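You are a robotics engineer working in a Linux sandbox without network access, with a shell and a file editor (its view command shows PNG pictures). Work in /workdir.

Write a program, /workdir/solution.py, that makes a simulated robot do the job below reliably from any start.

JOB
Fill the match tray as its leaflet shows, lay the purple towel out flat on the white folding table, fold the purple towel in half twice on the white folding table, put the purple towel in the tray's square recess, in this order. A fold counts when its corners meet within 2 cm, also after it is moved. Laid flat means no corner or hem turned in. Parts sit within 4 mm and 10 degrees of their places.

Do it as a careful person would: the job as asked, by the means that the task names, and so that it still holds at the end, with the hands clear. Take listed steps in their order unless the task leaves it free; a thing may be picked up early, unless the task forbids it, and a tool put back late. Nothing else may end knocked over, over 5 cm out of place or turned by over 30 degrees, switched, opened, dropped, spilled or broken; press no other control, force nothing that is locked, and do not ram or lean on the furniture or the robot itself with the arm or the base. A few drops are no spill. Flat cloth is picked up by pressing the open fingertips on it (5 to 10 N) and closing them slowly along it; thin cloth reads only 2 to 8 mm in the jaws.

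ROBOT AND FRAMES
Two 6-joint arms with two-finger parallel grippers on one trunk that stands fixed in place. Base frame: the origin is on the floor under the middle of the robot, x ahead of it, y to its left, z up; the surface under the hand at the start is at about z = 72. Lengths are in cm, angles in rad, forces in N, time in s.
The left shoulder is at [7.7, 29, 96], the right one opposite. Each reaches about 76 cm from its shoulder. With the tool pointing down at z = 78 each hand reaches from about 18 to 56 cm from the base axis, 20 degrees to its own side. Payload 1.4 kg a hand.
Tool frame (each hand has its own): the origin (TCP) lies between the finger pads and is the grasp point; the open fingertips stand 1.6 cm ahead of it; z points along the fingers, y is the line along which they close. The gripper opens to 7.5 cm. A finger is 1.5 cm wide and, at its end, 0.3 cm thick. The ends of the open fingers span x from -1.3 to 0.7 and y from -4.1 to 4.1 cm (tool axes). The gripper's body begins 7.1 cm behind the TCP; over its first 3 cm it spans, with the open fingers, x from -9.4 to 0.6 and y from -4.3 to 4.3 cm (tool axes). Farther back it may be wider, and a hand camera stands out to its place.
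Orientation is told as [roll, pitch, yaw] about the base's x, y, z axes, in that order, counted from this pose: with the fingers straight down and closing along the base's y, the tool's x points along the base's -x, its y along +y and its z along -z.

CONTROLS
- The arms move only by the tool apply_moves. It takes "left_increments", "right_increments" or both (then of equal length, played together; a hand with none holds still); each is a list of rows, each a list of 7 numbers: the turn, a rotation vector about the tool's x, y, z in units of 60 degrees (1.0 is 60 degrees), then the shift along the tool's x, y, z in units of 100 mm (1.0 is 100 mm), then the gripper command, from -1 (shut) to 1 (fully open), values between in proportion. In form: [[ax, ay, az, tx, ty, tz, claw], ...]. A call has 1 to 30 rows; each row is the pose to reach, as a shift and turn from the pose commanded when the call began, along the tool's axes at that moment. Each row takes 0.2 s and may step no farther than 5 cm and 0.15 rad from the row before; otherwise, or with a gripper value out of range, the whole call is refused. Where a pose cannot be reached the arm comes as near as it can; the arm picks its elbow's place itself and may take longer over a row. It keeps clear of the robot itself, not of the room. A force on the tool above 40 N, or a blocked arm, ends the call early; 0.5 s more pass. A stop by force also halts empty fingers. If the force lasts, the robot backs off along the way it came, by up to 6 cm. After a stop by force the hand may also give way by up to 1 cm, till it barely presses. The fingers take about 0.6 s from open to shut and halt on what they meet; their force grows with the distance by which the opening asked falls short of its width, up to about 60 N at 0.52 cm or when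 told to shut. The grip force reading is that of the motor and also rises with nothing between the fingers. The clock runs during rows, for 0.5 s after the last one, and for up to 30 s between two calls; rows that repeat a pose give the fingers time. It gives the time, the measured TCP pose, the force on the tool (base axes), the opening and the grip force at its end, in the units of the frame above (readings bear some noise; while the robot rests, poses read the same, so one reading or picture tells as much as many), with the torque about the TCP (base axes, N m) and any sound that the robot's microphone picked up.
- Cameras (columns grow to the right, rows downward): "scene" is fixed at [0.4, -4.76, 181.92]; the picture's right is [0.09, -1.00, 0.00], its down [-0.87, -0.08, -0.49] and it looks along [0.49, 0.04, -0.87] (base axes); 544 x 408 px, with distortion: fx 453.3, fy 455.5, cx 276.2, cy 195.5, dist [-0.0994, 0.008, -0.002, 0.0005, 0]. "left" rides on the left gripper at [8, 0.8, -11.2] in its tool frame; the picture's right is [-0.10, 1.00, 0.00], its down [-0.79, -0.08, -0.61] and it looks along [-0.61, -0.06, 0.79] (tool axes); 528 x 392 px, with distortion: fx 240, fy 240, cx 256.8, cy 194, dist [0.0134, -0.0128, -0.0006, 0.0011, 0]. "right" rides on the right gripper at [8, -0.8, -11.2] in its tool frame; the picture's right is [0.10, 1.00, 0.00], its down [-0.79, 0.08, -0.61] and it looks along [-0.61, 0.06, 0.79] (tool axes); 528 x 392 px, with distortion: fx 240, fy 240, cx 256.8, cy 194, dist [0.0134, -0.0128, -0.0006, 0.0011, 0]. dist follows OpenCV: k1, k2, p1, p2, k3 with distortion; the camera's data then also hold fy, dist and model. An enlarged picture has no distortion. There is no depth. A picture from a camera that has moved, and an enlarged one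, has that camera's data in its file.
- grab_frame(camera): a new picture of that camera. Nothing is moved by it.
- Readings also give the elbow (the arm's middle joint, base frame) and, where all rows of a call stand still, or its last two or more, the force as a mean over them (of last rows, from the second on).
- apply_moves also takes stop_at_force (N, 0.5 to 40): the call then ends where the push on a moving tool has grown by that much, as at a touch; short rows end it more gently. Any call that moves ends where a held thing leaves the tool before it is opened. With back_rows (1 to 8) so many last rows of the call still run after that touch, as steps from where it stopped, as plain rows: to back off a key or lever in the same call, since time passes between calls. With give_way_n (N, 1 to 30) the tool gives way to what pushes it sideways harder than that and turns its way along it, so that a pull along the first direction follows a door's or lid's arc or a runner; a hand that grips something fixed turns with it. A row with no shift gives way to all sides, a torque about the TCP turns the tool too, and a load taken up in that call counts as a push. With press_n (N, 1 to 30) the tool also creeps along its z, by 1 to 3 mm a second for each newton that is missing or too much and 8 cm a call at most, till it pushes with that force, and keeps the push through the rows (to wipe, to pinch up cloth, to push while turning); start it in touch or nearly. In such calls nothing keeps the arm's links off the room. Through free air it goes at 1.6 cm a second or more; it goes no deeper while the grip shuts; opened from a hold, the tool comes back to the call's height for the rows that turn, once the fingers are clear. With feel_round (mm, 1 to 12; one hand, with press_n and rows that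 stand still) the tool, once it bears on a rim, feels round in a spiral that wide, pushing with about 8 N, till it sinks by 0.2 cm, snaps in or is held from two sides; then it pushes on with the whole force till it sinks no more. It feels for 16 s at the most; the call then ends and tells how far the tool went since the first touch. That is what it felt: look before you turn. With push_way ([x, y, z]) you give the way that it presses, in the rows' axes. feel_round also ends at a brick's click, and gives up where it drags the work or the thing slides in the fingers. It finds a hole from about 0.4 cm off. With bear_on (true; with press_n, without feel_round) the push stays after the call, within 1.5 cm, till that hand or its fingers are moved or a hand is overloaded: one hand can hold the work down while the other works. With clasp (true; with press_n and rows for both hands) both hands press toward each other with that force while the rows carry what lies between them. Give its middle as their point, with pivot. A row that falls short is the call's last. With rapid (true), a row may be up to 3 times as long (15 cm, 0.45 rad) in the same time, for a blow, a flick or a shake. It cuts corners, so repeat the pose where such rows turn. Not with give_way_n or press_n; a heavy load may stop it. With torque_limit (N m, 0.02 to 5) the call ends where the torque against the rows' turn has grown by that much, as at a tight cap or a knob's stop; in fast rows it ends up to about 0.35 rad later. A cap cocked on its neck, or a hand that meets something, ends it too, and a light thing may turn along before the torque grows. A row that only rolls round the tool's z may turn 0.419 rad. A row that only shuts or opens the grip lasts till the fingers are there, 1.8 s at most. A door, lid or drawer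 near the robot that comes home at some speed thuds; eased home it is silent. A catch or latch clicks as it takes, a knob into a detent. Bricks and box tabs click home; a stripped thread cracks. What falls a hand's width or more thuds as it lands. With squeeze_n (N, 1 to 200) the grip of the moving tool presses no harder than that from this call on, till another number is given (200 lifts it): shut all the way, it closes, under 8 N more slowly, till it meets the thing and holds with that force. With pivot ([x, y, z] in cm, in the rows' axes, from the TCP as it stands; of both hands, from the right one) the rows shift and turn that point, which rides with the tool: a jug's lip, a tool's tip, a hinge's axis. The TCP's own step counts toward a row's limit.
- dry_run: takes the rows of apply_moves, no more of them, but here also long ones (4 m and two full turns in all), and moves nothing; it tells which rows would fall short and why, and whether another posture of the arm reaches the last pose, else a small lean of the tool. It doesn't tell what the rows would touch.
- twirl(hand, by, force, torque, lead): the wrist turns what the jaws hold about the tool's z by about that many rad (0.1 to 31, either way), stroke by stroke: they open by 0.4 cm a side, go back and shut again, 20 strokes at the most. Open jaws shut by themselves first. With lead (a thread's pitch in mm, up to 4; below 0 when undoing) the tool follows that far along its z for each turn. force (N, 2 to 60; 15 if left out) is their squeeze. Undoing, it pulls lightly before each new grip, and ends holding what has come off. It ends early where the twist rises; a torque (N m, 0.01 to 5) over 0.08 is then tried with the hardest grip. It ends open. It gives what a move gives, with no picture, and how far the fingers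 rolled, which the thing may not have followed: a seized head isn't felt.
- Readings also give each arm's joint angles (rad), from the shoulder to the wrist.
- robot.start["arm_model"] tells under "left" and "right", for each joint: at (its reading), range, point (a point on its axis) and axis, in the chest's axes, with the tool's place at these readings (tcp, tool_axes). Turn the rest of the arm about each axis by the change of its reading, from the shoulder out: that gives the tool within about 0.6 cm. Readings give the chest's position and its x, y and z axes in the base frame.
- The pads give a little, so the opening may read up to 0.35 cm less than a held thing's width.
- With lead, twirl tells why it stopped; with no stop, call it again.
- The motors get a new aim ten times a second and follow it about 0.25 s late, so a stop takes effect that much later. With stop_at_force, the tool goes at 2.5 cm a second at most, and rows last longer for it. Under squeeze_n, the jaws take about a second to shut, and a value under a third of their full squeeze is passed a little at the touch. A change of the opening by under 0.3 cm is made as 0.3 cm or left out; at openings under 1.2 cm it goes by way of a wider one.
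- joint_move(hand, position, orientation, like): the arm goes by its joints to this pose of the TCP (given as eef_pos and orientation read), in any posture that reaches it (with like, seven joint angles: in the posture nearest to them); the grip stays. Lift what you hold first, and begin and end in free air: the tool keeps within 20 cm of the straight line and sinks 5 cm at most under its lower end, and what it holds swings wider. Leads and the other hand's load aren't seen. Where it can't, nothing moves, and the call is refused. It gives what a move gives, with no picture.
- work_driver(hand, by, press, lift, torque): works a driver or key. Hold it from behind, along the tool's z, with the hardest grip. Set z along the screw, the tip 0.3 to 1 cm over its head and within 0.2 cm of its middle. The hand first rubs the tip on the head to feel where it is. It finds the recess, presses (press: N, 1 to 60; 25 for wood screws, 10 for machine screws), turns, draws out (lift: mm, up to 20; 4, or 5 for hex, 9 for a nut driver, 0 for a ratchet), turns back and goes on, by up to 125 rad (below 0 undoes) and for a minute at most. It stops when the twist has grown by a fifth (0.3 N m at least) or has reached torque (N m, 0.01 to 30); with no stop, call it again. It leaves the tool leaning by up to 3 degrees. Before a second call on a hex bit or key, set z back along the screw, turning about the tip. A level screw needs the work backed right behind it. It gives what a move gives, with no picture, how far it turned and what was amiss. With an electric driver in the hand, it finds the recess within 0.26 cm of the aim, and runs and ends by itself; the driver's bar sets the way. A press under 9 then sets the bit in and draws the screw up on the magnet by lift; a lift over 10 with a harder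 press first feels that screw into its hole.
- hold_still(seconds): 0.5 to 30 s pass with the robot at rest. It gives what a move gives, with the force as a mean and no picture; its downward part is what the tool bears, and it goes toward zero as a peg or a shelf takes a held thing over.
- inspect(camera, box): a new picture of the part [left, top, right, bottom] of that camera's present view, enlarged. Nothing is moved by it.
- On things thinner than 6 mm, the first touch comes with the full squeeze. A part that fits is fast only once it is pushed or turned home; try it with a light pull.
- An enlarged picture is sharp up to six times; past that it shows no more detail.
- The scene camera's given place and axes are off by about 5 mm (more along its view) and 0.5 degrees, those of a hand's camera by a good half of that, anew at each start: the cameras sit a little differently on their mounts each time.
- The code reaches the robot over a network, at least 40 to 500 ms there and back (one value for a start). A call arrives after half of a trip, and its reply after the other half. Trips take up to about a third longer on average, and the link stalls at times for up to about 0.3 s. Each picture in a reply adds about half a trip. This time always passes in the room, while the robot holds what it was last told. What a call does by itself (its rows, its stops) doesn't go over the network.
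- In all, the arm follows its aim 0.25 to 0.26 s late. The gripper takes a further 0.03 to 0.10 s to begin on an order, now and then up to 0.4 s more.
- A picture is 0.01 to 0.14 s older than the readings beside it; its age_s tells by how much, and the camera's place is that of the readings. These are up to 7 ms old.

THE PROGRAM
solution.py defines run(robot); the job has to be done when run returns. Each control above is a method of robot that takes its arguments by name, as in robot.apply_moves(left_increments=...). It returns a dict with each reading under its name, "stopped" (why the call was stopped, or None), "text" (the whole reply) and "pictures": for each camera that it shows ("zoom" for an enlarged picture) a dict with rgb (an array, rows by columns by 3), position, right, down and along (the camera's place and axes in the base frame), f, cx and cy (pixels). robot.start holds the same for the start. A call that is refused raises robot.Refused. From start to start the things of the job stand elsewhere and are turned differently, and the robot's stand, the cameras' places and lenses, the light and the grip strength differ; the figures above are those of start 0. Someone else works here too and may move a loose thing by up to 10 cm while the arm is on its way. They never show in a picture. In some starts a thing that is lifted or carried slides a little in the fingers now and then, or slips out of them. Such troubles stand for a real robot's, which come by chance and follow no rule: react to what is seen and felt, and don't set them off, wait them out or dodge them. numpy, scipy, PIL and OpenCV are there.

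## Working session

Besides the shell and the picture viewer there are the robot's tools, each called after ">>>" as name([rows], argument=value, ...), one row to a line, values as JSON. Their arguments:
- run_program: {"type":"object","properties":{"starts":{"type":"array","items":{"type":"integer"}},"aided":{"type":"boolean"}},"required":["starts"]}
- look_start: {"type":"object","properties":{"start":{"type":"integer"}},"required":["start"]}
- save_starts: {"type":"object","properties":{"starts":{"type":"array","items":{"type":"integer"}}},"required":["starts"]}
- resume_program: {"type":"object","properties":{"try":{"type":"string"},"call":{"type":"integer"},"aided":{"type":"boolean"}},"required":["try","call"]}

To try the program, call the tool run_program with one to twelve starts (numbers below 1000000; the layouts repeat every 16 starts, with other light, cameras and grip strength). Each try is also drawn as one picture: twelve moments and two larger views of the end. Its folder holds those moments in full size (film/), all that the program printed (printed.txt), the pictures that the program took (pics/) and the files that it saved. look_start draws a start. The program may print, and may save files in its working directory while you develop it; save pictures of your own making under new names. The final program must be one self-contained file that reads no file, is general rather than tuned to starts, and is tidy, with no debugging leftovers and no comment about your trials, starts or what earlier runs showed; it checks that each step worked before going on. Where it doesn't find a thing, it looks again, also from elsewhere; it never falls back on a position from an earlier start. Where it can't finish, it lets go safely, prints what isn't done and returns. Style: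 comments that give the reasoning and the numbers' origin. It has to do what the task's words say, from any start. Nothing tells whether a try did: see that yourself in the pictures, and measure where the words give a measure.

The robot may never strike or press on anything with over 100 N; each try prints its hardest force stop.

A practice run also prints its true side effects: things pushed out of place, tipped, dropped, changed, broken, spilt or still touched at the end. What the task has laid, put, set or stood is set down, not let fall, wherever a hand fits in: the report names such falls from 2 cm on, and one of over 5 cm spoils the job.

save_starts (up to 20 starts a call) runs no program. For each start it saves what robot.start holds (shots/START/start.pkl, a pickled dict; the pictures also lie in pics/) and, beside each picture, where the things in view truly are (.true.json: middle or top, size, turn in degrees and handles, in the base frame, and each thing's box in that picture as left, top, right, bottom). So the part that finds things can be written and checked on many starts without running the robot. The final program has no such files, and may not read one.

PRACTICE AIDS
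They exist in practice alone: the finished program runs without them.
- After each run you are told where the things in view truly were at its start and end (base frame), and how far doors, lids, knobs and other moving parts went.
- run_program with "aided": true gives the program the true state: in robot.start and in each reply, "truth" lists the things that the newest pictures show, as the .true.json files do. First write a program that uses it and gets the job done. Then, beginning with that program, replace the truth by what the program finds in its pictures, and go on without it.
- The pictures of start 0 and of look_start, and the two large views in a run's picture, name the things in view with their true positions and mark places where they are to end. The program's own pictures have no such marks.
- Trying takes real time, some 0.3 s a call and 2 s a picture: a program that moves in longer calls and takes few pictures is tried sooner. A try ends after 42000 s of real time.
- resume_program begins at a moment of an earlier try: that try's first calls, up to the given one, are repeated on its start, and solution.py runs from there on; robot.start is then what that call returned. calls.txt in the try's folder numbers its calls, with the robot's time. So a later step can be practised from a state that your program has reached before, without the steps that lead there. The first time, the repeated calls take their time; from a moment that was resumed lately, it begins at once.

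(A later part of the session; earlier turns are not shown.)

```bash
cd /workdir && cat src/80_towel.py
```

```text
# ------------------------------------------------------------------------------------------ the towel's three steps

HANG = 25.5     # fingertips this high over the table hold the towel by two corners just clear of it
# In the second fold the inner layer takes the shorter way, and ends pi * LAYER, 1.7 cm, past the outer one. The first
# fold makes up for most of that: its upper hem lies 0.8 cm short by itself, and is set this far toward the end that stays.
SHEAR = 0.45
ROUNDS = 16     # looks at the towel, each followed by one step; the job usually takes five or six
ASIDE = 5.0     # a pinch leaves a crease that would curl a corner for good, so hems are pinched this far from their ends


class Figure:
    """The towel lying as an oblong, with the axes ahead and left that are nearest to the robot's own."""

    def __init__(self, corners):
        self.middle = corners.mean(0)
        edges = np.roll(corners, -1, 0) - corners
        self.ahead = max((unit(k * (edges[i] - edges[i + 2])) for i in (0, 1) for k in (1, -1)), key=lambda way: way[0])
        self.left = np.cross(UP, self.ahead)
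        self.corners = {(i, j): corners[(corners @ (i * self.ahead + j * self.left)).argmax()]
                        for i in (1, -1) for j in (1, -1)}
        self.depths = [norm(self.corners[1, j] - self.corners[-1, j]) for j in (1, -1)]
        self.widths = [norm(self.corners[i, 1] - self.corners[i, -1]) for i in (1, -1)]

    @staticmethod
    def upright(middle, half, yaw):
        return Figure(square_about(middle, half, yaw)[[0, 2, 3, 1]])

    def hem(self, i, j, aside=ASIDE, edges=2):
        """The grasp on the far (i = 1) or near (-1) hem, beside its left (j = 1) or right (-1) corner."""
        return Grasp(self.corners[i, j], [i * self.ahead, j * self.left][:edges], 1, aside)

    def side(self, j, layers):
        """The grasp in the middle of a stack's left or right side."""
        return Grasp(self.corners[-1, j], [j * self.left, -self.ahead], layers, np.mean(self.depths) / 2)

    def shows(self, folds):
        """Whether its size is that of the towel after so many folds. A fold that is 2 cm off adds 1 cm to the half."""
        whole, half = (TOWEL - 1.4, TOWEL + 2.0), (TOWEL / 2 - 1.3, TOWEL / 2 + 1.6)
        return all(low < size < high for sizes, (low, high) in
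                   ((self.depths, half if folds else whole), (self.widths, half if folds == 2 else whole)) for size in sizes)


class Towel:
    """The work on the towel. folds tells how far it has got: None, 0 (laid flat), 1 or 2."""

    def __init__(self, table):
        self.table, self.rig = table, table.rig
        self.hands = dict(zip(self.rig.arms.values(), (1, -1)))     # each arm's own side
        self.middle, self.folds, self.tried = table.tray.point(10, 30, TABLE), None, []
        area = table.tray.point(0, 44, TABLE)
        views = list(itertools.islice(table.views_of(area, 42), 1))
        self.rig.park(*self.hands, clear=square_about(area, 16))
        self.chart, self.bare = bare_table(self.rig.look(), *views, towel_too=True)
        self.site = self.find_site()

    def room(self, points):
        """How far the bare table reaches around these points."""
        return sample(self.bare, self.chart.pixels(points))

    def find_site(self):
        """The place for the flat towel: on bare table, clear of the shelf, each corner in easy reach of its arm."""
        def cost(site):
            points = square_about(at(site, TABLE), TOWEL / 2, site[2], 9)
            reach = max(norm(points[i, :2] - SHOULDER[side][:2]) for i, side in ((80, 'left'), (72, 'right')))
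            # The towel lands up to 2.5 cm off, and on its right a finger has to come down beside it later.
            free = self.room(points).reshape(9, 9)
            return (3 * max(0, 2.5 - free.min()) + 1.5 * max(0, 4.5 - free[:5, 0].min()) + 0.3 * max(0, reach - 54)
                    + 2 * max(0, reach - 61) + max(0, 26.5 - points[:, 0].min()) + 3 * abs(site[2])
                    + max(0, self.table.first_tray.local(points)[:, 0].max() + 5 - LEAFLET))

        x, y, yaw = min(itertools.product(range(36, 48), range(-10, 36), np.arange(-40, 41, 8) * DEG), key=cost)
        return Figure.upright(np.array([x, y, TABLE]), TOWEL / 2, yaw)

    def see(self):
        """The towel's figure, if it lies as an oblong, and the holds for spreading it.

        The hands' cameras help out where the scene camera shows neither a whole oblong nor a good hold.
        """
        table, rig, holds = self.table, self.rig, []
        rig.park(*self.hands, clear=square_about(self.middle, 16))
        found = towel_middle(rig.look())
        for arm in self.hands:
            found = found or search_with_hand(rig, arm, towel_middle)
        if not found:
            raise Trouble('the towel was not found')
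        self.middle = found[0]
        for view in itertools.chain([rig.look(None, square_about(self.middle, 17), 2.0)], table.views_of(self.middle, 42, 20)):
            view.hidden = table.covered(view, table.parts)
            outline = Outline([view], self.middle, 28, 2 ** (self.folds or 0))
            corners = outline.oblong()
            holds += self.holds_for(outline)
            if corners is not None and outline.seen.mean() > 0.93:
                return Figure(corners), holds
            if self.folds is None and outline.seen.all() and outline.area < 580 and max(holds, default=[0])[0] > 0.5:
                break
        return None, holds

    # ---- laying it flat

    def holds_for(self, outline):
        """Pairs of grasps by which the towel may open out, and single ones, as (promise, a tie-break, grasps).

        Best are two neighbouring corners, a hem's length apart; then a corner and the other end of what shows of its
        hem. Either leaves the two trailing corners free for the next round. A heap can also be towed by one corner,
        which draws it out and into reach, but would spoil a towel that is mostly open. What has been tried promises less.
        """
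        tips, count, options = outline.tips(), len(outline.points), []
        towing = 0.03 + ramp(outline.area, 430, 300)

        def beside(i, sense):
            """The grasp on the hem that leaves a tip forward (1) or backward (-1), if enough of that hem shows."""
            corner, run = tips[i][1], outline.hem(i, sense)
            along = unit(at(outline.points[(i + sense * min(run, 80)) % count], TABLE) - corner)
            # A short hem has to leave room for both hands.
            return run >= 55 and Grasp(corner, [sense * np.cross(along, UP), -along], 1, np.interp(run, (140, 200), (3, ASIDE)))

        corners = {i: Grasp(place, sides) for i, (_, place, sides) in tips.items()}
        for i, (likeness, corner, _) in tips.items():
            options.append((0.1 * towing * likeness, [corners[i]]))
            for j in tips:
                between = tips[j][1] - corner
                if not 12 < norm(between) < TOWEL + 1.5:
                    continue
                # Neighbouring corners have the cloth to one side of them; a hold across the middle leaves it doubled.
                promise = (math.sqrt((likeness + 0.05) * (tips[j][0] + 0.05)) * (0.4 + ramp(norm(between), 20, 24.5))
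                           * ramp(cross(unit(between), outline.middle - corner), 0, 5) ** 2)
                for first, second in itertools.product((beside(i, 1), corners[i]), (beside(j, -1), corners[j])):
                    if first and second and promise > 0.02:
                        options.append((promise * (1 - 0.15 * (first.diagonal + second.diagonal)), [first, second]))
            for sense in 1, -1:
                run = outline.hem(i, sense)
                if run >= 100:
                    first = beside(i, sense)
                    spot = at(outline.points[(i + sense * min(run - 15, round(10 * (TOWEL - ASIDE)))) % count], TABLE)
                    options += [(likeness * run / 380, [first, Grasp(spot, first.sides[:1])]),
                                (towing * likeness * run / 450, [first])]
        return [(promise * 0.85 ** sum(norm(grasp.spot - old) < 4 for grasp in hold for old in self.tried), id(hold), hold)
                for promise, hold in options]

    def plan_spread(self, hold):
        """How the hands can take the towel by these grasps and lay it on the site, never turning it over; or None.

        Returns (cost, their first axes, their last axes, the grasps, the grasps at the end, the way of the laying).
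        """
        site, options = self.site, []
        for arms, i in itertools.product(itertools.permutations(self.hands, len(hold)), (1, -1)):
            starts = {arm: hold[arms.index(arm)] for arm in self.hands if arm in arms}
            left, right = (list(starts.values())[k].point for k in (0, -1))
            ends = {arm: site.hem(i, self.hands[arm], start.aside, len(start.sides)) for arm, start in starts.items()}
            way, plan, extra = i * site.ahead, None, 0.0
            if len(hold) == 1:
                goal = ends[arms[0]].point
                pull = unit(goal - left)
                plan = norm(goal - left) > 10 and transfer(self.table, starts, ends, self.towing, 40, 60)
                # A tow back across the heap would only roll it over; and what trails should end on the site.
                extra = 4 * pull @ hold[0].inward + norm(goal - 14 * pull - site.middle) / 3
            elif i * cross(left - right, self.middle - right) > 0:
                # Cloth on the robot's side of the hands is laid down outward, the hands ending at the far edge.
                # They stay as far apart as they are. One that holds a plain hem takes all of the shortfall.
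                loose = [arm for arm, grasp in starts.items() if len(grasp.sides) == 1] or list(starts)
                shortfall = np.subtract(*(math.dist(*(grasp.spot for grasp in each.values())) for each in (ends, starts)))
                for arm in loose:
                    ends[arm] = ends[arm].shifted(-shortfall / len(loose) * self.hands[arm] * site.left)
                plan = transfer(self.table, starts, ends, functools.partial(self.raising, way), 40, 70)
            if plan:
                options.append((plan[0] + extra, *plan[1:], starts, ends, way))
        return min(options, key=lambda option: option[0], default=None)

    @staticmethod
    def towing(starts, ends):
        """The curve that drags the heap over the table by one corner; sideways at first, to get round the ball rest."""
        return lambda t: {arm: (start + (ends[arm][0] - start) * [t ** 1.6, t, t] + min(2.0, 20 * t, 20 - 20 * t) * UP,
                                blend(R, ends[arm][1], t)) for arm, (start, R) in starts.items()}

    @staticmethod
    def raising(way, starts, ends):
        """The curve from the pinches up to where the towel hangs, ready to be laid down along way to the ends."""
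        (middle, across), (goal, onward) = (
            (np.mean(points, 0), (points[0] - points[-1]) * [1, 1, 0])
            for points in ([point for point, _ in stops.values()] for stops in (starts, ends)))
        # The laying is 31 cm long, so that it drags the towel's trailing edge straight; the shelf may cut it short.
        goal = goal - min(31.0, (goal[0] - 20.5) / max(way[0], 0.1)) * way
        turn = wrap(heading(onward) - heading(across))

        def curve(t):
            centre = at(middle + t * t * (goal - middle), middle[2] + (TABLE + HANG - middle[2]) * t * (2 - t))
            return {arm: (centre + sign * (0.5 - 0.02 * t) * rot([0, 0, t * t * turn]) @ across,
                          blend(starts[arm][1], ends[arm][1], t)) for arm, sign in zip(starts, (1, -1))}

        return curve

    def spread(self, holds):
        """One round of laying flat, by the most promising hold that the arms can take."""
        rig = self.rig
        plan = next(filter(None, (self.plan_spread(hold) for *_, hold in sorted(holds, reverse=True))), None)
        if plan is None:
            raise Trouble('no place on the towel could be reached')
        _, first, last, starts, ends, way = plan
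        before, self.tried = self.tried, self.tried + 4 * [grasp.spot for grasp in starts.values()]
        pinch(rig, starts, first)
        stops = {arm: ends[arm].held(R) for arm, R in last.items()}
        route = self.towing if len(starts) == 1 else functools.partial(self.raising, way)
        curve = route({arm: (tip_of(arm), arm.pose[1]) for arm in starts}, stops)
        follow(rig, curve, 4, 0.0, 0.08)
        self.tried = []
        follow(rig, curve, 18, 0.08)
        if len(starts) == 2:
            self.lay(curve(1.0), stops)
            self.tried = before[-4:] + [tip_of(arm) for arm in ends]
        self.middle = self.site.middle
        release(rig, {arm: end.shifted(tip_of(arm) - stops[arm][0]) for arm, end in ends.items()}, last)

    def lay(self, aloft, stops):
        """Pulls the hanging towel taut, and lays it down, dragging it after the hands to their stops."""
        top, goal = (np.mean([point for point, _ in each.values()], 0) for each in (aloft, stops))

        def hands(centre, span):
            return {arm: (centre + self.hands[arm] * span / 2 * self.site.left, R) for arm, (_, R) in stops.items()}

        span = asked = math.dist(*map(tip_of, stops))
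        # The arms are springs: once the cloth is taut they lag, and 8 mm of that is a pull of 2 to 4 N.
        while asked - span < 0.8 and asked < TOWEL + 2:
            asked += 1.3
            follow(self.rig, lambda t: hands(top, span + t * (asked - span)), 3)
            span = math.dist(*map(tip_of, stops))
        # The trailing edge first brushes the table, which flips a curled corner back before it can be caught under.
        follow(self.rig, lambda t: hands(at(top + min(1.0, t / 0.9) * (goal - top),
                                            TABLE + np.interp(t, (0, 0.3, 0.86, 1), (HANG, HANG - 5, 1.3, 0.5))), span), 26)

    # ---- folding it

    @staticmethod
    def arch(starts, ends):
        """The curve of a fold. It rises at 55 degrees: any steeper, it would pull the half that stays after it."""
        return lambda t: {arm: (start + t * (ends[arm][0] - start)
                                + 0.45 * norm(ends[arm][0] - start) * math.sin(math.pi * t) * UP, blend(R, ends[arm][1], t))
                          for arm, (start, R) in starts.items()}

    def fold(self, figure):
        """Folds the far half onto the near one with both hands, or then the right half onto the left one with one hand.

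        The pinched spot goes to its mirror image. Returns False if the arms can't do that where the towel lies.
        """
        rig, ahead, left = self.rig, figure.ahead, figure.left
        if self.folds == 0:
            if self.room(figure.corners[-1, -1] + TOWEL / 4 * ahead) < min(1.2, self.room(self.site.corners[-1, -1]) - 2):
                return False    # the second fold's outer finger would come down on something
            starts, targets = ({arm: figure.hem(i, j) for arm, j in self.hands.items()} for i in (1, -1))
            # Cloth doesn't shear, so the upper layer can only be set aside by turning it about the crease's middle.
            # A hem that is let go unrolls 2.5 mm past the mirror image.
            across, aims = ahead, {arm: (0.25 + j * SHEAR * (1 - 2 * ASIDE / TOWEL)) * ahead
                                   + SHEAR * (1 - 2 * BITE[1] / TOWEL) * left for arm, j in self.hands.items()}
        else:
            arm = rig.arms['left']
            starts, targets = {arm: figure.side(-1, 2)}, {arm: figure.side(1, 2)}
            across, aims = left, {arm: 0.6 * left}
        lift = (2 ** self.folds * LAYER + 0.15) * UP
        plan = transfer(self.table, starts, {arm: target.shifted(lift) for arm, target in targets.items()}, self.arch,
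                        30, 9, mirrored=True)
        if not plan:
            return False
        _, first, last = plan
        bites = pinch(rig, starts, first)
        held = {arm: (tip_of(arm), arm.pose[1]) for arm in starts}

        def ends():
            result = {}
            for arm, target in targets.items():
                p, R = target.pose(last[arm], target.shut)
                spot = target.point + bites[arm] - 2 * (bites[arm] @ across) * across + aims[arm]
                result[arm] = target.shifted(at(spot - p - R @ target.finger(last[arm], target.shut), 0.0) + lift)
            return result

        def curve():
            return self.arch(held, {arm: end.held(last[arm]) for arm, end in ends().items()})

        follow(rig, curve(), 4, 0.0, 0.1)
        follow(rig, curve(), 16, 0.1, 0.8)
        targets = {arm: target.found_by(rig, arm) or target for arm, target in targets.items()}
        follow(rig, curve(), 7, 0.8, 0.98)
        trim(rig, {arm: (*end.pose(last[arm], end.shut), 0.0) for arm, end in ends().items()})
        release(rig, ends(), last)
        self.folds += 1
        return True

    def corners_meet(self, figure):
        return True

    # ---- putting it in the tray

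    @staticmethod
    def sledging(arm, start, end, scooped, first, last):
        """The curve that draws the packet along behind its raised crease, from the fingertips' pose scooped.

        Hanging free, its layers would swing apart. 4.5 cm up, the leading edge clears the ball rest and the tray's rim.
        """
        (origin, R0), (goal, R1) = scooped, end.held(last)
        length = norm(goal - origin)
        knots = np.array([origin, origin - length / 4 * start.inward, goal + length / 2 * end.inward, goal])

        def curve(t):
            place = np.array([(1 - t) ** 3, 3 * t * (1 - t) ** 2, 3 * t * t * (1 - t), t ** 3]) @ knots
            gone = norm((place - origin)[:2])
            rise = min(1.0, gone / 3, norm((place - goal)[:2]) / 7)
            R = blend(blend(R0, start.held(first)[1], ramp(gone, 2, 10)), R1, ramp(t, 0.25, 0.75))
            return {arm: (at(place, place[2] + rise * (TABLE + 4.5 - place[2])), R)}

        return curve

    def plan_stow(self, arm, figure):
        """The grasps and the hand's axes at both ends of the packet's way, as (start, end, first, last).

        The hand stays square to the packet. Its tilt and the packet's place in the recess, where there are 2.5 cm to
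        spare, are chosen so that it passes between the shelf and the balls.
        """
        table, tray, start, yaw = self.table, self.table.tray, figure.side(-1, 4), heading(figure.ahead)
        turn = rot([0, 0, tray.yaw - yaw])
        for tilt, shift in sorted(itertools.product(range(-12, 37, 4), np.arange(-3, 4) * 0.5),
                                  key=lambda choice: abs(choice[0] - 6) / 10 + abs(choice[1])):
            end = Grasp(tray.point(RECESS_U + shift, 0, TRAY_FLOOR) + turn @ (start.point - figure.middle),
                        [turn @ side for side in start.sides], 4, start.aside)
            first, last = attitude(yaw, tilt * DEG), attitude(tray.yaw, tilt * DEG)
            p, R, _ = start.scooping(first, 2.2, 1.1)
            poses = [(p, R, 1.1), start.scooping(first, -1.2, 4.0)]
            poses += [(*end.pose(last, end.wide + 0.9, lift), end.wide + 0.9) for lift in (0, HOVER)]
            if (all(arm.slack(p, R) > 0.02 and table.clearance(p + gripper_points(arm, gap) @ R.T, None, False) > 0.5
                    for p, R, gap in poses)
                    and passable(table, self.sledging(arm, start, end, (p + R @ pad(R), R), first, last))):
                return start, end, first, last
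        raise Trouble('the recess is out of reach')

    def stow(self, figure):
        """Takes the packet by its last crease, where no layer can slip out or shift, and lays it in the recess."""
        table, rig, arm = self.table, self.rig, self.rig.arms['right']
        pose = table.lookout(arm, table.tray.point(0, 0), 34)
        if pose:
            rig.go(arm, *pose, OPEN)
            table.update_tray(arm)
        start, end, first, last = self.plan_stow(arm, figure)
        scoop(rig, arm, start, first)
        curve = self.sledging(arm, start, end, (tip_of(arm), arm.pose[1]), first, last)
        follow(rig, curve, 8, 0.0, 0.15)
        follow(rig, curve, 30, 0.15)
        release(rig, {arm: end}, {arm: last})
        self.middle = table.tray.point(RECESS_U, 0, TRAY_FLOOR)

    def stowed(self):
        """Whether a hand's picture shows the packet inside the recess, no larger than it should be."""
        for view in self.table.views_of(self.middle, 30, 13):
            outline = Outline([self.table.measure_tray(view) or view], self.middle, 16, 4)
            if outline.area > 100 and outline.seen.mean() > 0.9:
                inside = self.table.tray.local(np.c_[outline.points, np.zeros(len(outline.points))])[:, :2] - (RECESS_U, 0)
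                sizes = cv2.minAreaRect(outline.points.astype(np.float32))[1]
                return (abs(inside) < np.add(RECESS_HALF, 0.3)).all() and max(sizes) < TOWEL / 2 + 3
        return False

    def put_down(self):
        """After a mishap: whatever the shut jaws may still hold is laid down across the site, and let go."""
        rig, site = self.rig, self.site
        arms = [arm for arm in self.hands if arm.opening == 0]
        if not arms:
            return
        tips = {arm: tip_of(arm) for arm in arms}
        middle = np.mean(list(tips.values()), 0)
        if middle[2] > TABLE + 7:
            side = math.copysign(1, (middle - site.middle) @ site.ahead)
            for place in at(site.middle + 5 * side * site.ahead, middle[2]), at(site.middle - 8 * side * site.ahead, TABLE + 2):
                rig.move(in_step({arm: (*tip_pose(arm, at(tips[arm] - middle + place, place[2]), arm.pose[1]), 0.0)
                                  for arm in arms}, 2.0), touching=True)
        else:
            rig.move(in_step({arm: (*tip_pose(arm, at(tips[arm], min(tips[arm][2], TABLE + 3)), arm.pose[1]), 0.0)
                              for arm in arms}, 1.0), touching=True)
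        # A rolled hand rises as it opens, or its lower finger would push on the table.
        for rises in {arm: 2.3 * abs(arm.pose[1][2, 1]) for arm in arms}, dict.fromkeys(arms, HOVER):
            rig.move(in_step({arm: (arm.pose[0] + rises[arm] * UP, arm.pose[1], 4.5) for arm in arms}, 0.8), touching=True)

    def work(self):
        """Looks, and does the next step that the towel's shape allows. A shape that is wrong is laid flat anew."""
        for _ in range(ROUNDS):
            figure, holds = self.see()
            self.folds = next((folds for folds in (self.folds or 0, 0) if figure and figure.shows(folds)), None)
            try:
                if self.folds and not self.corners_meet(figure):
                    self.folds = None
                if self.folds == 2:
                    self.stow(figure)
                    if not self.stowed():
                        raise Trouble('the towel does not lie neatly in the recess')
                    return
                if self.folds is None or not self.fold(figure):
                    self.folds = None
                    self.spread(holds)
            except (Mishap, self.rig.robot.Refused):
                self.put_down()
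        raise Trouble('the towel would not ' + ('lie flat' if self.folds is None else 'stay folded'))
```

>>> resume_program(try="026_start126", call=370, aided=true)

```text
start 126: the program ran to its end; ended at 645 s after 37 calls; force stops 0; side effects: none; picture: runs/028_start126/film.png
truly, at the start (base frame, cm): red match ball middle [25.8, -6.2, 75.8], turned -91.0 degrees; yellow match ball middle [31.8, 10.3, 75.1], turned 172.0 degrees; white match ball middle [41.8, -6.6, 75.8], turned -91.0 degrees; blue match chalk middle [36.6, 1.8, 73.3], turned 53.0 degrees; green match chalk middle [28.7, -13.5, 73.3], turned -35.0 degrees; sand shot timer middle [51.8, -15.1, 74.5], turned 147.0 degrees; capped tip pick middle [41.8, 6.4, 74.1], turned -138.0 degrees; round tip shaper middle [22.9, -15.4, 73.5], turned -80.0 degrees; purple towel middle [59.9, -3.4, 73.9], its own corners [[53.7, -4.0, 72.3], [58.5, -11.6, 72.3], [62.0, -11.4, 72.9], [65.7, 10.0, 72.8]], 39% lying open; white folding table top [54.0, 30.0, 72.0], turned -90.0 degrees; tray's square recess top [33.0, -29.9, 72.4], turned -90.0 degrees; black ball rest middle [33.8, -6.4, 72.6], turned -91.0 degrees; wooden match tray middle [39.5, -29.9, 72.9], turned -90.0 degrees
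truly, at the end (base frame, cm): red match ball middle [46.3, -29.9, 75.9], turned 150.0 degrees; yellow match ball middle [46.3, -36.9, 75.9], turned 52.0 degrees; white match ball middle [46.3, -22.9, 75.9], turned -106.0 degrees; blue match chalk middle [53.3, -21.4, 73.7], turned 0.0 degrees; green match chalk middle [53.3, -25.8, 73.7], turned 0.0 degrees; sand shot timer middle [53.4, -30.1, 74.9], turned 89.0 degrees; capped tip pick middle [53.3, -34.1, 74.5], turned 114.0 degrees; round tip shaper middle [53.2, -38.3, 73.9], turned 115.0 degrees; purple towel middle [32.9, -29.8, 73.6], its own corners [[26.0, -25.0, 74.4], [27.3, -23.0, 73.7], [27.9, -23.2, 73.2], [27.1, -23.3, 72.7]], 28% lying open; white folding table top [54.0, 30.0, 72.0], turned -90.0 degrees; tray's square recess top [33.0, -29.9, 72.4], turned -90.0 degrees; wooden match tray middle [39.5, -29.9, 72.9], turned -90.0 degrees; black ball rest middle [33.8, -6.4, 72.6], turned -91.0 degrees; green t-shirt middle [36.9, 62.0, 75.5], its own corners (two of the hem, then the upper outer ends) [[28.8, 62.5, 72.2], [36.4, 64.3, 72.1], [38.5, 52.2, 72.1], [30.8, 69.3, 72.3]], the middle of its top edge [46.1, 56.7, 72.2], 17% lying open
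ok
```

```bash
cd /workdir && cat src/70_cloth.py src/60_outline.py
```

```text
# ----------------------------------------------------------------------------------------------- handling cloth

# By the number of layers: how far inside the rim the inner finger presses, and how much higher than on one layer it
# stands there. Bent up into the jaws, a loose layer falls 0.8 cm short of the one above, so two need more bite.
# Four are scooped up at a crease, and these numbers only tell how they are laid down.
BITE, RISE = {1: 2.7, 2: 3.5, 4: 2.2}, {1: 0.0, 2: 0.45, 4: 1.3}
BESIDE = 0.6        # the outer finger comes down this far outside the rim
SQUASHED = 0.3      # what one layer reads in the shut jaws, and under a pressing fingertip
PRESS = 6.5         # N; the task asks for 5 to 10
SCOOP = 58 * DEG    # a finger pushed along the table jams unless it leans by more than the angle of friction, about 45
GUARD = 2.5         # the robot stops arms that come about this near to each other
HOVER = 6.0         # from this height a hand's camera sees 2.5 cm past the place where the fingers will come down


class Mishap(Exception):
    """The cloth was not caught or has slipped, or an arm was stopped on its way."""


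def pad(R):
    """The point, in the tool's axes, where the shut fingertips meet the table."""
    return np.array([0.1 + 0.55 * np.clip(-R[2, 0] / 0.15, -1, 1), 0.0, TIP])


def tip_pose(arm, point, R):
    R = arm.eased(point - R @ pad(R), R)
    return point - R @ pad(R), R


def tip_of(arm):
    p, R, _ = arm.pose
    return p + R @ pad(R)


class Grasp:
    """A place where the jaws straddle the cloth's rim: a corner or a spot on a hem, with the ways that the edges face.

    With aside, the fingers take the first of a corner's edges that far from the corner.
    """

    def __init__(self, point, sides, layers=1, aside=0.0, bite=None):
        self.point, self.sides, self.layers, self.aside = point, sides, layers, aside
        self.diagonal = len(sides) == 2 and not aside
        self.inward = -unit(sum(sides) if self.diagonal else sides[0])
        self.yaw = heading(self.inward) + math.pi / 2       # of a hand that closes straight across the rim
        self.bite = bite or BITE[layers]
        self.wide, self.shut = self.bite + BESIDE, layers * SQUASHED
        self.rim = point - aside * sides[-1]
        self.spot = self.rim + self.bite * self.inward      # where the inner finger presses

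    def shifted(self, step, deeper=0.0):
        return Grasp(self.point + step, self.sides, self.layers, self.aside, self.bite + deeper)

    def span(self, R):
        """The opening that puts the outer finger beside the cloth; jaws that are askew to a hem need more."""
        return self.wide if self.diagonal else self.wide / max(0.7, abs(R[:, 1] @ self.inward))

    def finger(self, R, opening):
        """The inner fingertip, which is the one on the cloth, in the tool's axes."""
        return pad(R) + [0, math.copysign(opening / 2, R[:, 1] @ self.inward), 0]

    def pose(self, R, opening, lift=0.0):
        """The tool's pose with the inner fingertip on the cloth, given the hand's axes with level jaws.

        On a stack the hand rolls, so that the outer fingertip still reaches the table and gets under the last layer.
        """
        way, rise = math.copysign(1, R[:, 1] @ self.inward) * R[:, 1], RISE[self.layers]
        rolled = rot(math.asin(rise / max(opening, rise + 1.3)) * np.cross(way, UP)) @ R
        # Jaws that are askew to a corner's diagonal still have to cross it inside the cloth.
        inner = self.rim + 1.7 * (self.inward - (self.inward @ way) * way) + self.bite * way if self.diagonal else self.spot
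        return inner + (rise + SQUASHED + lift) * UP - rolled @ self.finger(R, opening), rolled

    def scooping(self, R, inside, opening, lift=0.0):
        """The tool's pose and opening with the hand rolled far over and its lower fingertip that far inside the rim."""
        rolled = rot(SCOOP * np.cross(self.inward, UP)) @ R
        lower = self.rim + inside * self.inward + (SQUASHED + lift) * UP
        return lower - rolled @ (self.finger(R, opening) * [1, -1, 1]), rolled, opening

    def held(self, R):
        """The shut fingertips' place and the tool's axes."""
        p, rolled = self.pose(R, self.shut)
        return p + rolled @ pad(rolled), rolled

    def stances(self, table, arm, freedom):
        """How an arm can pinch here, within freedom (degrees) of closing straight across: (cost, turn, tilt, axes)."""
        body = gripper_points(arm, self.wide)
        upper = np.tile(body[:, 2] < -4, 3)
        for turn, tilt in itertools.product(range(0, 360, 10), (-15, -7, 2, 10, 18, 25, 31, 36, 41)):
            askew, R = abs(wrap(turn, 180)), attitude(self.yaw + turn * DEG, tilt * DEG)
            if askew > freedom or arm.slack(*self.pose(R, self.wide)) < 0.05:
                continue
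            poses = [self.pose(R, self.wide), self.pose(R, self.shut), self.pose(R, self.wide, HOVER)]
            slack, points = min(arm.slack(*pose) for pose in poses), np.concatenate([p + body @ axes.T for p, axes in poses])
            # All but the fingers stay above the ball rest, which is 1.2 cm high, and the tray.
            room = min(table.clearance(points, None, False), table.clearance(points[upper]) - 0.9)
            if slack > 0.05 and room > 0.6:
                yield askew / 40 + ((tilt - 10) / 26) ** 2 + 2 * max(0, 0.25 - slack) + max(0, 1.2 - room), turn, tilt, R

    def found_by(self, rig, arm):
        """The same grasp, measured again by a hand that is over it; None if that hand doesn't see the rim there."""
        outline = Outline([rig.look(arm, [self.point, self.rim], 5.5)], self.rim, 7.0 + self.aside / 2, self.layers)
        point = outline.locate(self.point, self.sides, self.aside)
        if point is None:
            # A corner that is not square, or half hidden by the heap, still shows as the rim's outermost point.
            offsets = outline.points[outline.seen] - self.rim[:2]
            near = offsets[np.linalg.norm(offsets, axis=1) < 1.5]
            if not len(near):
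                return None
            point = self.point + at(near[(near @ self.inward[:2] + 0.5 * np.linalg.norm(near, axis=1)).argmin()], 0)
        return self.shifted(point - self.point)


def spacing(poses):
    """How near two arms in these poses, {arm: (place, axes)}, come to each other."""
    if len(poses) < 2 or math.dist(*(pose[0] for pose in poses.values())) > 55:
        return 20.0
    clouds = []
    for arm, (p, R, *_) in poses.items():
        joints = arm.skeleton(arm.joints(p, R)[0])[0]
        clouds.append(np.r_[np.linspace(joints[0], joints[1], 6), np.linspace(joints[1], joints[2], 6)[1:], joints[3:4],
                            p + gripper_points(arm, 3.0) @ R.T])
    # The links are 10 cm thick; the robot's own guard gives the upper arms, with their motors, a wider berth.
    radii = np.pad([7.0] * 6 + [5.0] * 6, (0, len(clouds[0]) - 12))
    return (cdist(*clouds) - radii - radii[:, None]).min()


def in_turns(paths):
    """Times the arms' rows, together or one after the other, so that they keep apart: (least spacing, rows)."""
    longest, options = max(map(len, paths.values())), []
    for late in None, *paths:
        waits = {arm: longest - len(rows) if late is None else longest * (arm is late) for arm, rows in paths.items()}
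        timed = {arm: [arm.pose] * waits[arm] + rows for arm, rows in paths.items()}
        options.append((min(spacing({arm: rows[min(i, len(rows) - 1)] for arm, rows in timed.items()})
                            for i in range(3, 2 * longest + 3)), timed))
        if options[-1][0] > GUARD:
            break
    return max(options, key=lambda option: option[0])


def passable(table, curve):
    """Whether the arms can take the fingertips along curve(t) -> {arm: (point, axes)}."""
    for t in np.linspace(1, 0.1, 10):
        poses = {arm: tip_pose(arm, *stop) for arm, stop in curve(t).items()}
        if spacing(poses) < GUARD or any(
                arm.slack(p, R) < -0.01 or table.clearance(p + gripper_points(arm, 0.0) @ R.T, None, False) < 0.6
                for arm, (p, R) in poses.items()):
            return False
    return True


def cheapest(options, count):
    """The cheapest ways to pick one option, (cost, ...), for each arm, {arm: options}: (cost, {arm: the rest of it})."""
    picks = heapq.nsmallest(count, itertools.product(*options.values()), key=lambda pick: sum(one[0] for one in pick))
    return [(sum(one[0] for one in pick), {arm: one[1:] for arm, one in zip(options, pick)}) for pick in picks]


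def transfer(table, starts, ends, route, freedom, leeway, mirrored=False):
    """The best way to pinch the cloth at starts and lay it down at ends, each {arm: Grasp}, or None.

    The hands turn as the cloth does and keep their tilt, within leeway (degrees); in a fold, mirrored, it passes under the other finger.
    route makes the curve between the fingertips' poses at both ends. Returns (cost, first axes, last axes).
    """
    def clear(grasps, choices, count):
        """A few of the cheapest choices in which the arms keep apart, low and lifted."""
        return itertools.islice(((cost, pick) for cost, pick in cheapest(choices, count) if all(
            spacing({arm: grasps[arm].pose(pick[arm][0], grasps[arm].shut, lift) for arm in pick}) > GUARD + 0.5
            for lift in (0, HOVER))), 0, count // 50, 3)

    options = {}
    for arm, start in starts.items():
        firsts, options[arm] = list(start.stances(table, arm, freedom)), []
        lasts = list(ends[arm].stances(table, arm, freedom + leeway)) if firsts else []
        for cost, turn, tilt, R in firsts:
            twists = [math.hypot(wrap(last[1] - (180 - turn if mirrored else turn), 360), last[2] - tilt) for last in lasts]
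            # The hand takes the shorter way round, which must not lead through the stop of its roll joint.
            onward = [(0.6 * last[0] + twist / 30, last[3]) for last, twist in zip(lasts, twists) if twist <= leeway
                      and abs(swivel(arm, ends[arm].point, last[3]) - swivel(arm, start.point, R)) < 170 * DEG]
            if onward:
                options[arm].append((cost + min(one[0] for one in onward), R, onward))
        if not options[arm]:
            return None
    for cost, pick in clear(starts, options, 1800):
        for _, last in clear(ends, {arm: onward for arm, (_, onward) in pick.items()}, 600):
            axes = [{arm: one[0] for arm, one in choice.items()} for choice in (pick, last)]
            held = [{arm: grasps[arm].held(R) for arm, R in each.items()} for grasps, each in zip((starts, ends), axes)]
            if passable(table, route(*held)):
                return cost, *axes
    return None


def swivel(arm, point, R):
    """The hand's yaw, counted on through the turret and the roll joint without ever wrapping round."""
    radial = heading(point - SHOULDER[arm.side])
    return radial + wrap(hand_yaw(R) - radial)


def blend(R0, R1, t):
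    return R0 @ rot(t * rotvec(R0.T @ R1))


def follow(rig, curve, rows, start=0.0, end=1.0):
    """Takes the fingertips that hold the cloth along a curve, or a part of it."""
    stops = [curve(start + t * (end - start)) for t in ease(np.arange(1, rows + 1) / rows)]
    paths = {arm: [(*tip_pose(arm, *stop[arm]), 0.0) for stop in stops] for arm in stops[0]}
    if rig.move(paths, touching=True) or any(arm.gap < SQUASHED / 2 or norm(tip_of(arm) - point) > 3
                                             for arm, (point, _) in stops[-1].items()):
        raise Mishap


def in_step(stops, step):
    """Rows that take several arms to their stops, {arm: (place, axes, opening)}, in the same time."""
    count = max(len(arm.path(stop, step=step, rows=2)) for arm, stop in stops.items())
    return {arm: arm.path(stop, step=step, rows=count) for arm, stop in stops.items()}


def trim(rig, stops):
    """Takes out the last millimetres by which friction leaves the arms off their stops."""
    for _ in range(2):
        if all(norm(arm.pose[0] - stop[0]) < 0.17 for arm, stop in stops.items()):
            break
        rig.move(in_step(stops, 0.4), touching=True)


def approach(rig, stops):
    """Brings the hands to their stops over the cloth; where their ways would cross, first to places farther apart."""
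    rig.park(*(arm for arm in rig.arms.values() if len(stops) == 2 or arm not in stops))
    for arm in stops:
        rig.renew(arm)
    middle = np.mean([stop[0] for stop in stops.values()], 0)
    for apart in 0.0, 4.0, 8.0:
        paths = {arm: rig.over(arm, p + apart * unit(p - middle), *rest) for arm, (p, *rest) in stops.items()}
        least, paths = in_turns(paths)
        if least > GUARD - 0.5:
            break
    if least < GUARD - 0.5 or rig.move(paths) or apart and rig.move(in_step(stops, 2.0)):
        raise Mishap


def pinch(rig, grasps, axes):
    """Hovers, looks, presses the open fingertips on the cloth and closes them slowly; a hand that misses tries deeper.

    The inner finger stays where it is and the outer one sweeps the rim up against it, so the towel isn't dragged.
    Returns for each arm the step from the grasp's point, as its camera saw it, to where the inner finger came down.
    """
    def stops(lift):
        return {arm: (*grasp.pose(axes[arm], grasp.span(axes[arm]), lift), grasp.span(axes[arm]))
                for arm, grasp in grasps.items()}

    def pressing(arm, opening, share):
        grasp = grasps[arm]
        force = -share * (PRESS + 0.8 * (grasp.layers - 1)) * UP
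        return (*arm.pushing(*grasp.pose(axes[arm], max(opening, grasp.shut)), force), opening)

    approach(rig, stops(HOVER))
    bites = {}
    for _ in range(2):
        grasps = {arm: grasp.found_by(rig, arm) for arm, grasp in grasps.items()}
        if None in grasps.values():
            break
        spans = {arm: stop[2] for arm, stop in stops(0.0).items()}
        rig.move(in_step(stops(1.3), 1.6), touching=True)
        trim(rig, stops(1.3))
        rig.move(in_step(stops(0.3), 0.4), touching=True)
        rig.move({arm: [pressing(arm, spans[arm], share) for share in (0, 0.35, 0.7, 1)] for arm in grasps}, True)
        for arm, grasp in grasps.items():
            bites[arm] = at(arm.pose[0] + arm.pose[1] @ grasp.finger(axes[arm], spans[arm]) - grasp.point, 0.0)
        # The gripper takes steps of 3 mm or more only, and none under 1.2 cm but the last.
        count = int((min(spans.values()) - 1.3) / 0.33) + 1
        if rig.move({arm: [pressing(arm, opening, 1) for opening in (*np.linspace(spans[arm], 1.3, count)[1:], 0, 0, 0)]
                     for arm in grasps}, True, squeeze_n=200):
            break
        grasps = {arm: grasp.shifted(0.0, 0.7) for arm, grasp in grasps.items() if arm.gap < 0.6 * SQUASHED}
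        if not grasps:
            return bites
        rig.move(in_step(stops(HOVER), 1.2), touching=True)
    raise Mishap


def scoop(rig, arm, grasp, R):
    """Slides one fingertip along the table under a stack's crease while the other closes down on it.

    A pinch would bend the stack up into the jaws, which draws the upper layers out of line.
    """
    approach(rig, {arm: (*grasp.pose(R, 4.0, HOVER), 4.0)})
    grasp = grasp.found_by(rig, arm)
    if grasp is None or rig.move({arm: arm.path(*(grasp.scooping(R, -1.2, 4.0, lift) for lift in (3.5, 0.6)), step=1.6)}):
        raise Mishap
    p, rolled, _ = grasp.scooping(R, -1.2, 4.0)
    rig.move({arm: [(*arm.pushing(p, rolled, -force * UP), 4.0) for force in (0, 1.5, 3)]}, touching=True)
    touch = np.clip(arm.pose[0][2] - p[2], -0.4, 0.4)
    # The upper fingertip comes down 2.8 cm inside the rim, and the lower one passes under it.
    rows = [grasp.scooping(R, inside, 4.0, touch) for inside in np.linspace(-1.2, 2.8 - 4.0 * math.cos(SCOOP), 6)]
    rows += [(*grasp.scooping(R, 2.8 - max(opening, 1.1) * math.cos(SCOOP), max(opening, 1.1), touch)[:2], opening)
             for opening in (*np.linspace(4.0, 1.6, 8)[1:], 0, 0, 0)]
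    if rig.move({arm: [(*arm.pushing(p, axes, -1.5 * UP), opening) for p, axes, opening in rows]}, True,
                squeeze_n=200) or arm.gap < 2 * SQUASHED:
        raise Mishap


def release(rig, grasps, axes):
    """The pinch in reverse: one finger stays on the cloth while the other backs away, so that the rim can unroll."""
    like = next(iter(grasps.values()))
    openings = np.arange(max(1.3, like.shut + 0.5), like.wide + 0.9, 0.45)
    rig.move({arm: [(*grasp.pose(axes[arm], opening), opening) for opening in openings] for arm, grasp in grasps.items()},
             touching=True)
    rig.move(in_step({arm: (*grasp.pose(axes[arm], openings[-1], HOVER), openings[-1]) for arm, grasp in grasps.items()}, 1.5))


# ---------------------------------------------------------------------------------------------- seeing the towel

TOWEL, LAYER = 25.8, 0.55   # the towel's side and thickness, measured in pictures


def cross(a, b):
    return a[..., 0] * b[..., 1] - a[..., 1] * b[..., 0]


def line_through(points):
    """The best line through points in the plane: its middle, its way from first to last, and their scatter about it."""
    middle = points.mean(0)
    _, spread, axes = np.linalg.svd(points - middle, full_matrices=False)
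    return middle, axes[0] * np.sign(axes[0] @ (points[-1] - points[0])), spread[1] / math.sqrt(len(points))


def square_about(middle, half, yaw=0.0, count=2):
    """A grid of count by count points that fills a level square."""
    shares = np.linspace(-half, half, count)
    return middle + np.array([(x, y, 0) for x in shares for y in shares]) @ rot([0, 0, yaw]).T


def towel_middle(view):
    """The middle of the largest purple patch in a picture, as a list of one point or of none."""
    chart = Chart((10, -70), (85, 80), 0.5)
    mask = (chart.draw(view, purple(view), TABLE + 1.0) > 0.5).astype(np.uint8)
    blobs = cv2.findContours(mask, cv2.RETR_EXTERNAL, cv2.CHAIN_APPROX_SIMPLE)[0]
    area, middle = max(map(hull_area, blobs), key=lambda blob: blob[0], default=(0, None))
    return [at(chart.places(middle), TABLE)] if area * chart.cell ** 2 > 25 else []


class Outline:
    """The towel's footprint around middle: points 1 mm apart, counter-clockwise, and which of them are in plain sight."""

    def __init__(self, views, middle, half, layers=1):
        chart, self.ground, self.layers = Chart(middle - half, middle + half, 0.07), middle[2], layers
        cloth = unseen = 1.0
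        # A place lies under the cloth if its foot and its top look purple in every picture that shows them.
        # That leaves out the cloth's sides, and much of what a heap hides behind itself.
        levels = self.ground + 0.05, self.ground + layers * LAYER
        for view in views:
            tint, hidden = purple(view), cv2.dilate(view.hidden, np.ones((5, 5), np.uint8)).astype(np.float32)
            blind = np.maximum(*(chart.draw(view, hidden, z, 1.0) for z in levels))
            cloth = np.minimum(cloth, np.maximum(blind, np.minimum(*(chart.draw(view, tint, z) for z in levels))))
            unseen = np.minimum(unseen, blind)
        unseen[[0, -1]] = unseen[:, [0, -1]] = 1
        mask = ((cloth > 0.5) & (unseen < 0.5)).astype(np.uint8)
        contours = cv2.findContours(mask, cv2.RETR_EXTERNAL, cv2.CHAIN_APPROX_NONE)[0]
        contour = max(contours, key=cv2.contourArea, default=np.zeros((1, 1, 2), np.int32))
        rough = gaussian_filter1d(chart.places(contour[:, 0]), 1.0, axis=0, mode='wrap')
        way = np.r_[0, np.linalg.norm(np.diff(rough, axis=0), axis=1).cumsum()]
        self.points = np.array([np.interp(np.arange(0, way[-1] + 0.05, 0.1), way, k) for k in rough.T]).T
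        self.seen = sample(cv2.dilate(unseen, np.ones((5, 5), np.uint8)), chart.pixels(self.points)) == 0
        self.area, self.middle = cv2.contourArea(contour) * chart.cell ** 2, at(self.points.mean(0), self.ground)
        tangents = np.roll(self.points, -3, 0) - np.roll(self.points, 3, 0)
        self.normals = tangents[:, ::-1] * [1, -1] / np.maximum(np.linalg.norm(tangents, axis=1, keepdims=True), 1e-6)

    def rim(self, point, outward):
        """How far beyond a point lies the edge that faces outward; None if none is seen within 2.5 cm."""
        offsets = self.points - point[:2]
        beyond = offsets @ outward[:2]
        near = self.seen & (abs(cross(offsets, outward)) < 0.6) & (abs(beyond) < 2.5) & (self.normals @ outward[:2] > 0.7)
        return float(np.median(beyond[near])) if near.sum() > 3 else None

    def locate(self, point, sides, aside=0.0):
        """Finds a corner or a place on a hem again near where it is expected, given which ways its edges face; or None.

        With aside, the first edge is measured that far from the corner, and the second may be out of sight.
        """
        for back in 3.0, 1.4:
            steps = []
            for side, distance in zip(sides, (aside or back, back)):
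                steps.append(self.rim(point - distance * (sum(sides) - side), side))
                point = point + (steps[-1] or 0.0) * side
        return None if None in steps[:1 if aside else 2] else point

    def oblong(self):
        """The corners of the straight-sided figure that the towel makes, counter-clockwise; None if it makes none.

        A corner that is turned in by 2 cm each way leaves the figure's corner 1.4 cm outside the cloth.
        """
        if self.area < 80:
            return None
        box = cv2.boxPoints(cv2.minAreaRect(self.points.astype(np.float32))).astype(float)
        box = box[::int(np.sign(cross(box[1] - box[0], box[2] - box[1])))]
        lines = []
        for a, b in zip(box, np.roll(box, -1, 0)):
            share = (self.points - a) @ (b - a) / norm(b - a) ** 2
            own = self.seen & (abs(share - 0.5) < 0.42) & (cross(self.normals, unit(b - a)) > 0.7)
            if own.sum() < 3 * norm(b - a):
                return None
            lines.append(line_through(self.points[own]))
        corners = np.array([a + u * cross(b - a, v) / cross(u, v)
                            for (a, u, _), (b, v, _) in zip(lines, lines[1:] + lines[:1])])
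        self.missing = np.linalg.norm(self.points[:, None] - corners, axis=-1).min(0).max()
        self.wavy = max(line[2] for line in lines)
        # In a stack each layer has its own corners, which makes the figure less neat.
        neat = self.missing < 0.95 + 0.2 * self.layers and self.wavy < 0.33 + 0.07 * self.layers
        return np.c_[corners, np.full(4, self.ground)] if neat else None

    def tips(self):
        """Where the outline comes to a point, as {index: (likeness to one of the towel's corners, place, sides)}.

        Folds make such points too, but theirs are rounded, or are not square.
        """
        points, count, found = self.points, len(self.points), {}
        before, after = (np.roll(points, k, 0) - points for k in (9, -9))
        angle = np.arctan2(cross(after, before), (after * before).sum(1)) % (2 * math.pi)
        for i in np.flatnonzero((angle == minimum_filter1d(angle, 25, mode='wrap')) & (angle < 150 * DEG)):
            legs = [(i + sign * np.arange(3, 17)) % count for sign in (1, -1)]
            if self.seen[np.r_[i, legs[0][:8], legs[1][:8]]].all():
                (a, u, bent_a), (b, v, bent_b) = (line_through(points[leg]) for leg in legs)
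                blunt = norm(a + u * cross(b - a, v) / max(cross(u, v), 0.2) - points[i])
                askew = math.asin(np.clip(u @ v, -1, 1))
                likeness = math.exp(-(askew / (18 * DEG)) ** 2 - (blunt / 0.25) ** 2 - ((bent_a + bent_b) / 0.06) ** 2)
                found[i] = likeness, at(points[i], self.ground), [toward(heading(-u - v) + k * math.pi / 4) for k in (1, -1)]
        return found

    def hem(self, start, sense):
        """For how many points the outline runs straight from one of them, forward (sense 1) or backward (-1)."""
        run = self.points[(start + sense * np.arange(round(10 * TOWEL) + 15)) % len(self.points)] - self.points[start]
        # A hem that lies flat bows by 3 percent at most.
        return next((n - 5 for n in range(30, len(run), 5)
                     if abs(cross(run[:n], unit(run[n]))).max() > 0.3 + 0.002 * n), len(run))
```

```bash
cd /workdir && grep RES runs/028_start126/dev.txt; ls runs/028_start126 runs/028_start126/v | head -50
```

```text
[ 609.7 2440 p3] RES start      [-0.4 -0.6  1.8] [0.4 0.8 0.8] [1.  0.1 0.5] A [30.  27.1 72.3] maxH 1.61 max3 2.03
[ 624.9 2491 p5] RES scooped    [-0.4 -0.5  1.8] [0.4 0.9 0.8] [1.  0.3 0.5] A [29.8 27.6 72.3] maxH 1.61 max3 2.07 tip [35.29 17.15 72.97] F [-0.33 -1.98  3.4 ] gap 0.88
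[ 626.8 2511 p6] RES t=0.15     [-0.6 -0.8  1.8] [0.4 0.8 0.9] [0.9 0.2 0.5] A [28.8 21.5 72.3] maxH 1.89 max3 2.22 tip [34.47 11.4  76.33] F [ 0.4  0.3 -2.3] gap 0.88
[ 628.8 2532 p7] RES t=0.30     [-0.6 -0.8  1.8] [0.4 0.9 0.9] [0.9 0.3 0.5] A [28.1 15.  72.3] maxH 1.97 max3 2.27 tip [34.23  5.57 76.59] F [ 1.   0.3 -0.6] gap 0.88
[ 631.1 2560 p8] RES t=0.50     [-0.6 -0.8  1.8] [0.3 0.9 0.9] [0.9 0.3 0.5] A [27.1  5.6 72.3] maxH 1.92 max3 2.27 tip [33.38 -3.83 76.46] F [ 0.3 -0.1 -1.7] gap 0.88
[ 633.3 2592 p9] RES t=0.70     [-0.7 -1.   3. ] [0.2 0.8 2.1] [0.9 0.3 1.7] A [26.6 -5.2 73.4] maxH 2.06 max3 2.44 tip [ 33.31 -14.66  76.58] F [ 0.6  0.3 -1.4] gap 0.84
[ 635.3 2618 p10] RES t=0.85     [-0.8 -0.9  2.2] [0.3 0.8 0.8] [0.9 0.4 0.5] A [ 26.5 -14.3  72.3] maxH 2.14 max3 2.73 tip [ 33.03 -23.89  76.44] F [-1.1  1.8  0.9] gap 0.84
[ 636.8 2640 p11] RES t=0.93     [-1.  -0.9  3.2] [0.3 0.6 3.2] [0.8 0.1 2.5] A [ 26.9 -20.   74.2] maxH 2.06 max3 2.17 tip [ 33.05 -29.57  75.72] F [-0.8  1.   1.2] gap 0.84
[ 638.4 2662 p12] RES t=1.00     [-0.9 -1.5  2.2] [0.3 0.3 1.4] [0.8 0.1 0.9] A [ 27.1 -23.2  72.7] maxH 2.33 max3 2.67 tip [ 32.96 -34.31  73.93] F [0.2 2.  1.8] gap 0.88
[ 640.1 2681 p13] RES open 1.7   [-1.  -1.5  2.2] [0.3 0.3 1.4] [0.8 0.  0.9] A [ 27.1 -23.2  72.7] maxH 2.34 max3 2.68 tip [ 32.92 -34.21  73.97] F [1.1 0.1 0.2] gap 1.65
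[ 641.2 2696 p14] RES open 2.2   [-1.  -1.5  2.1] [0.2 0.4 1.4] [0.8 0.1 0.9] A [ 27.1 -23.3  72.7] maxH 2.41 max3 2.69 tip [ 32.87 -34.61  73.67] F [0.  0.7 0.4] gap 2.17
[ 642.4 2712 p15] RES open 2.8   [-1.1 -1.6  2.1] [0.2 0.3 1.4] [0.8 0.1 0.9] A [ 27.1 -23.3  72.7] maxH 2.55 max3 2.82 tip [ 32.84 -34.85  73.61] F [ 0.1 -0.2  0.2] gap 2.76
[ 643.5 2727 p16] RES open 3.5   [-1.1 -1.7  2.1] [0.2 0.3 1.4] [0.8 0.1 0.9] A [ 27.1 -23.3  72.7] maxH 2.62 max3 2.88 tip [ 32.9  -35.23  73.61] F [ 0.9 -1.5  0.2] gap 3.46
[ 645.1 2740 p17] RES up         [-1.1 -1.7  2.1] [0.2 0.3 1.4] [0.8 0.1 0.9] A [ 27.1 -23.3  72.7] maxH 2.62 max3 2.88 tip [ 33.06 -35.28  79.56] F [ 0.2 -0.2 -0.3] gap 3.46
runs/028_start126:
calls.txt
dev.txt
film
film.png
pics
printed.txt
solution.py
v

runs/028_start126/v:
000.pkl
001.pkl
002.pkl
003.pkl
004.pkl
005.pkl
006.pkl
007.pkl
008.pkl
009.pkl
010.pkl
011.pkl
012.pkl
013.pkl
014.pkl
015.pkl
016.pkl
```

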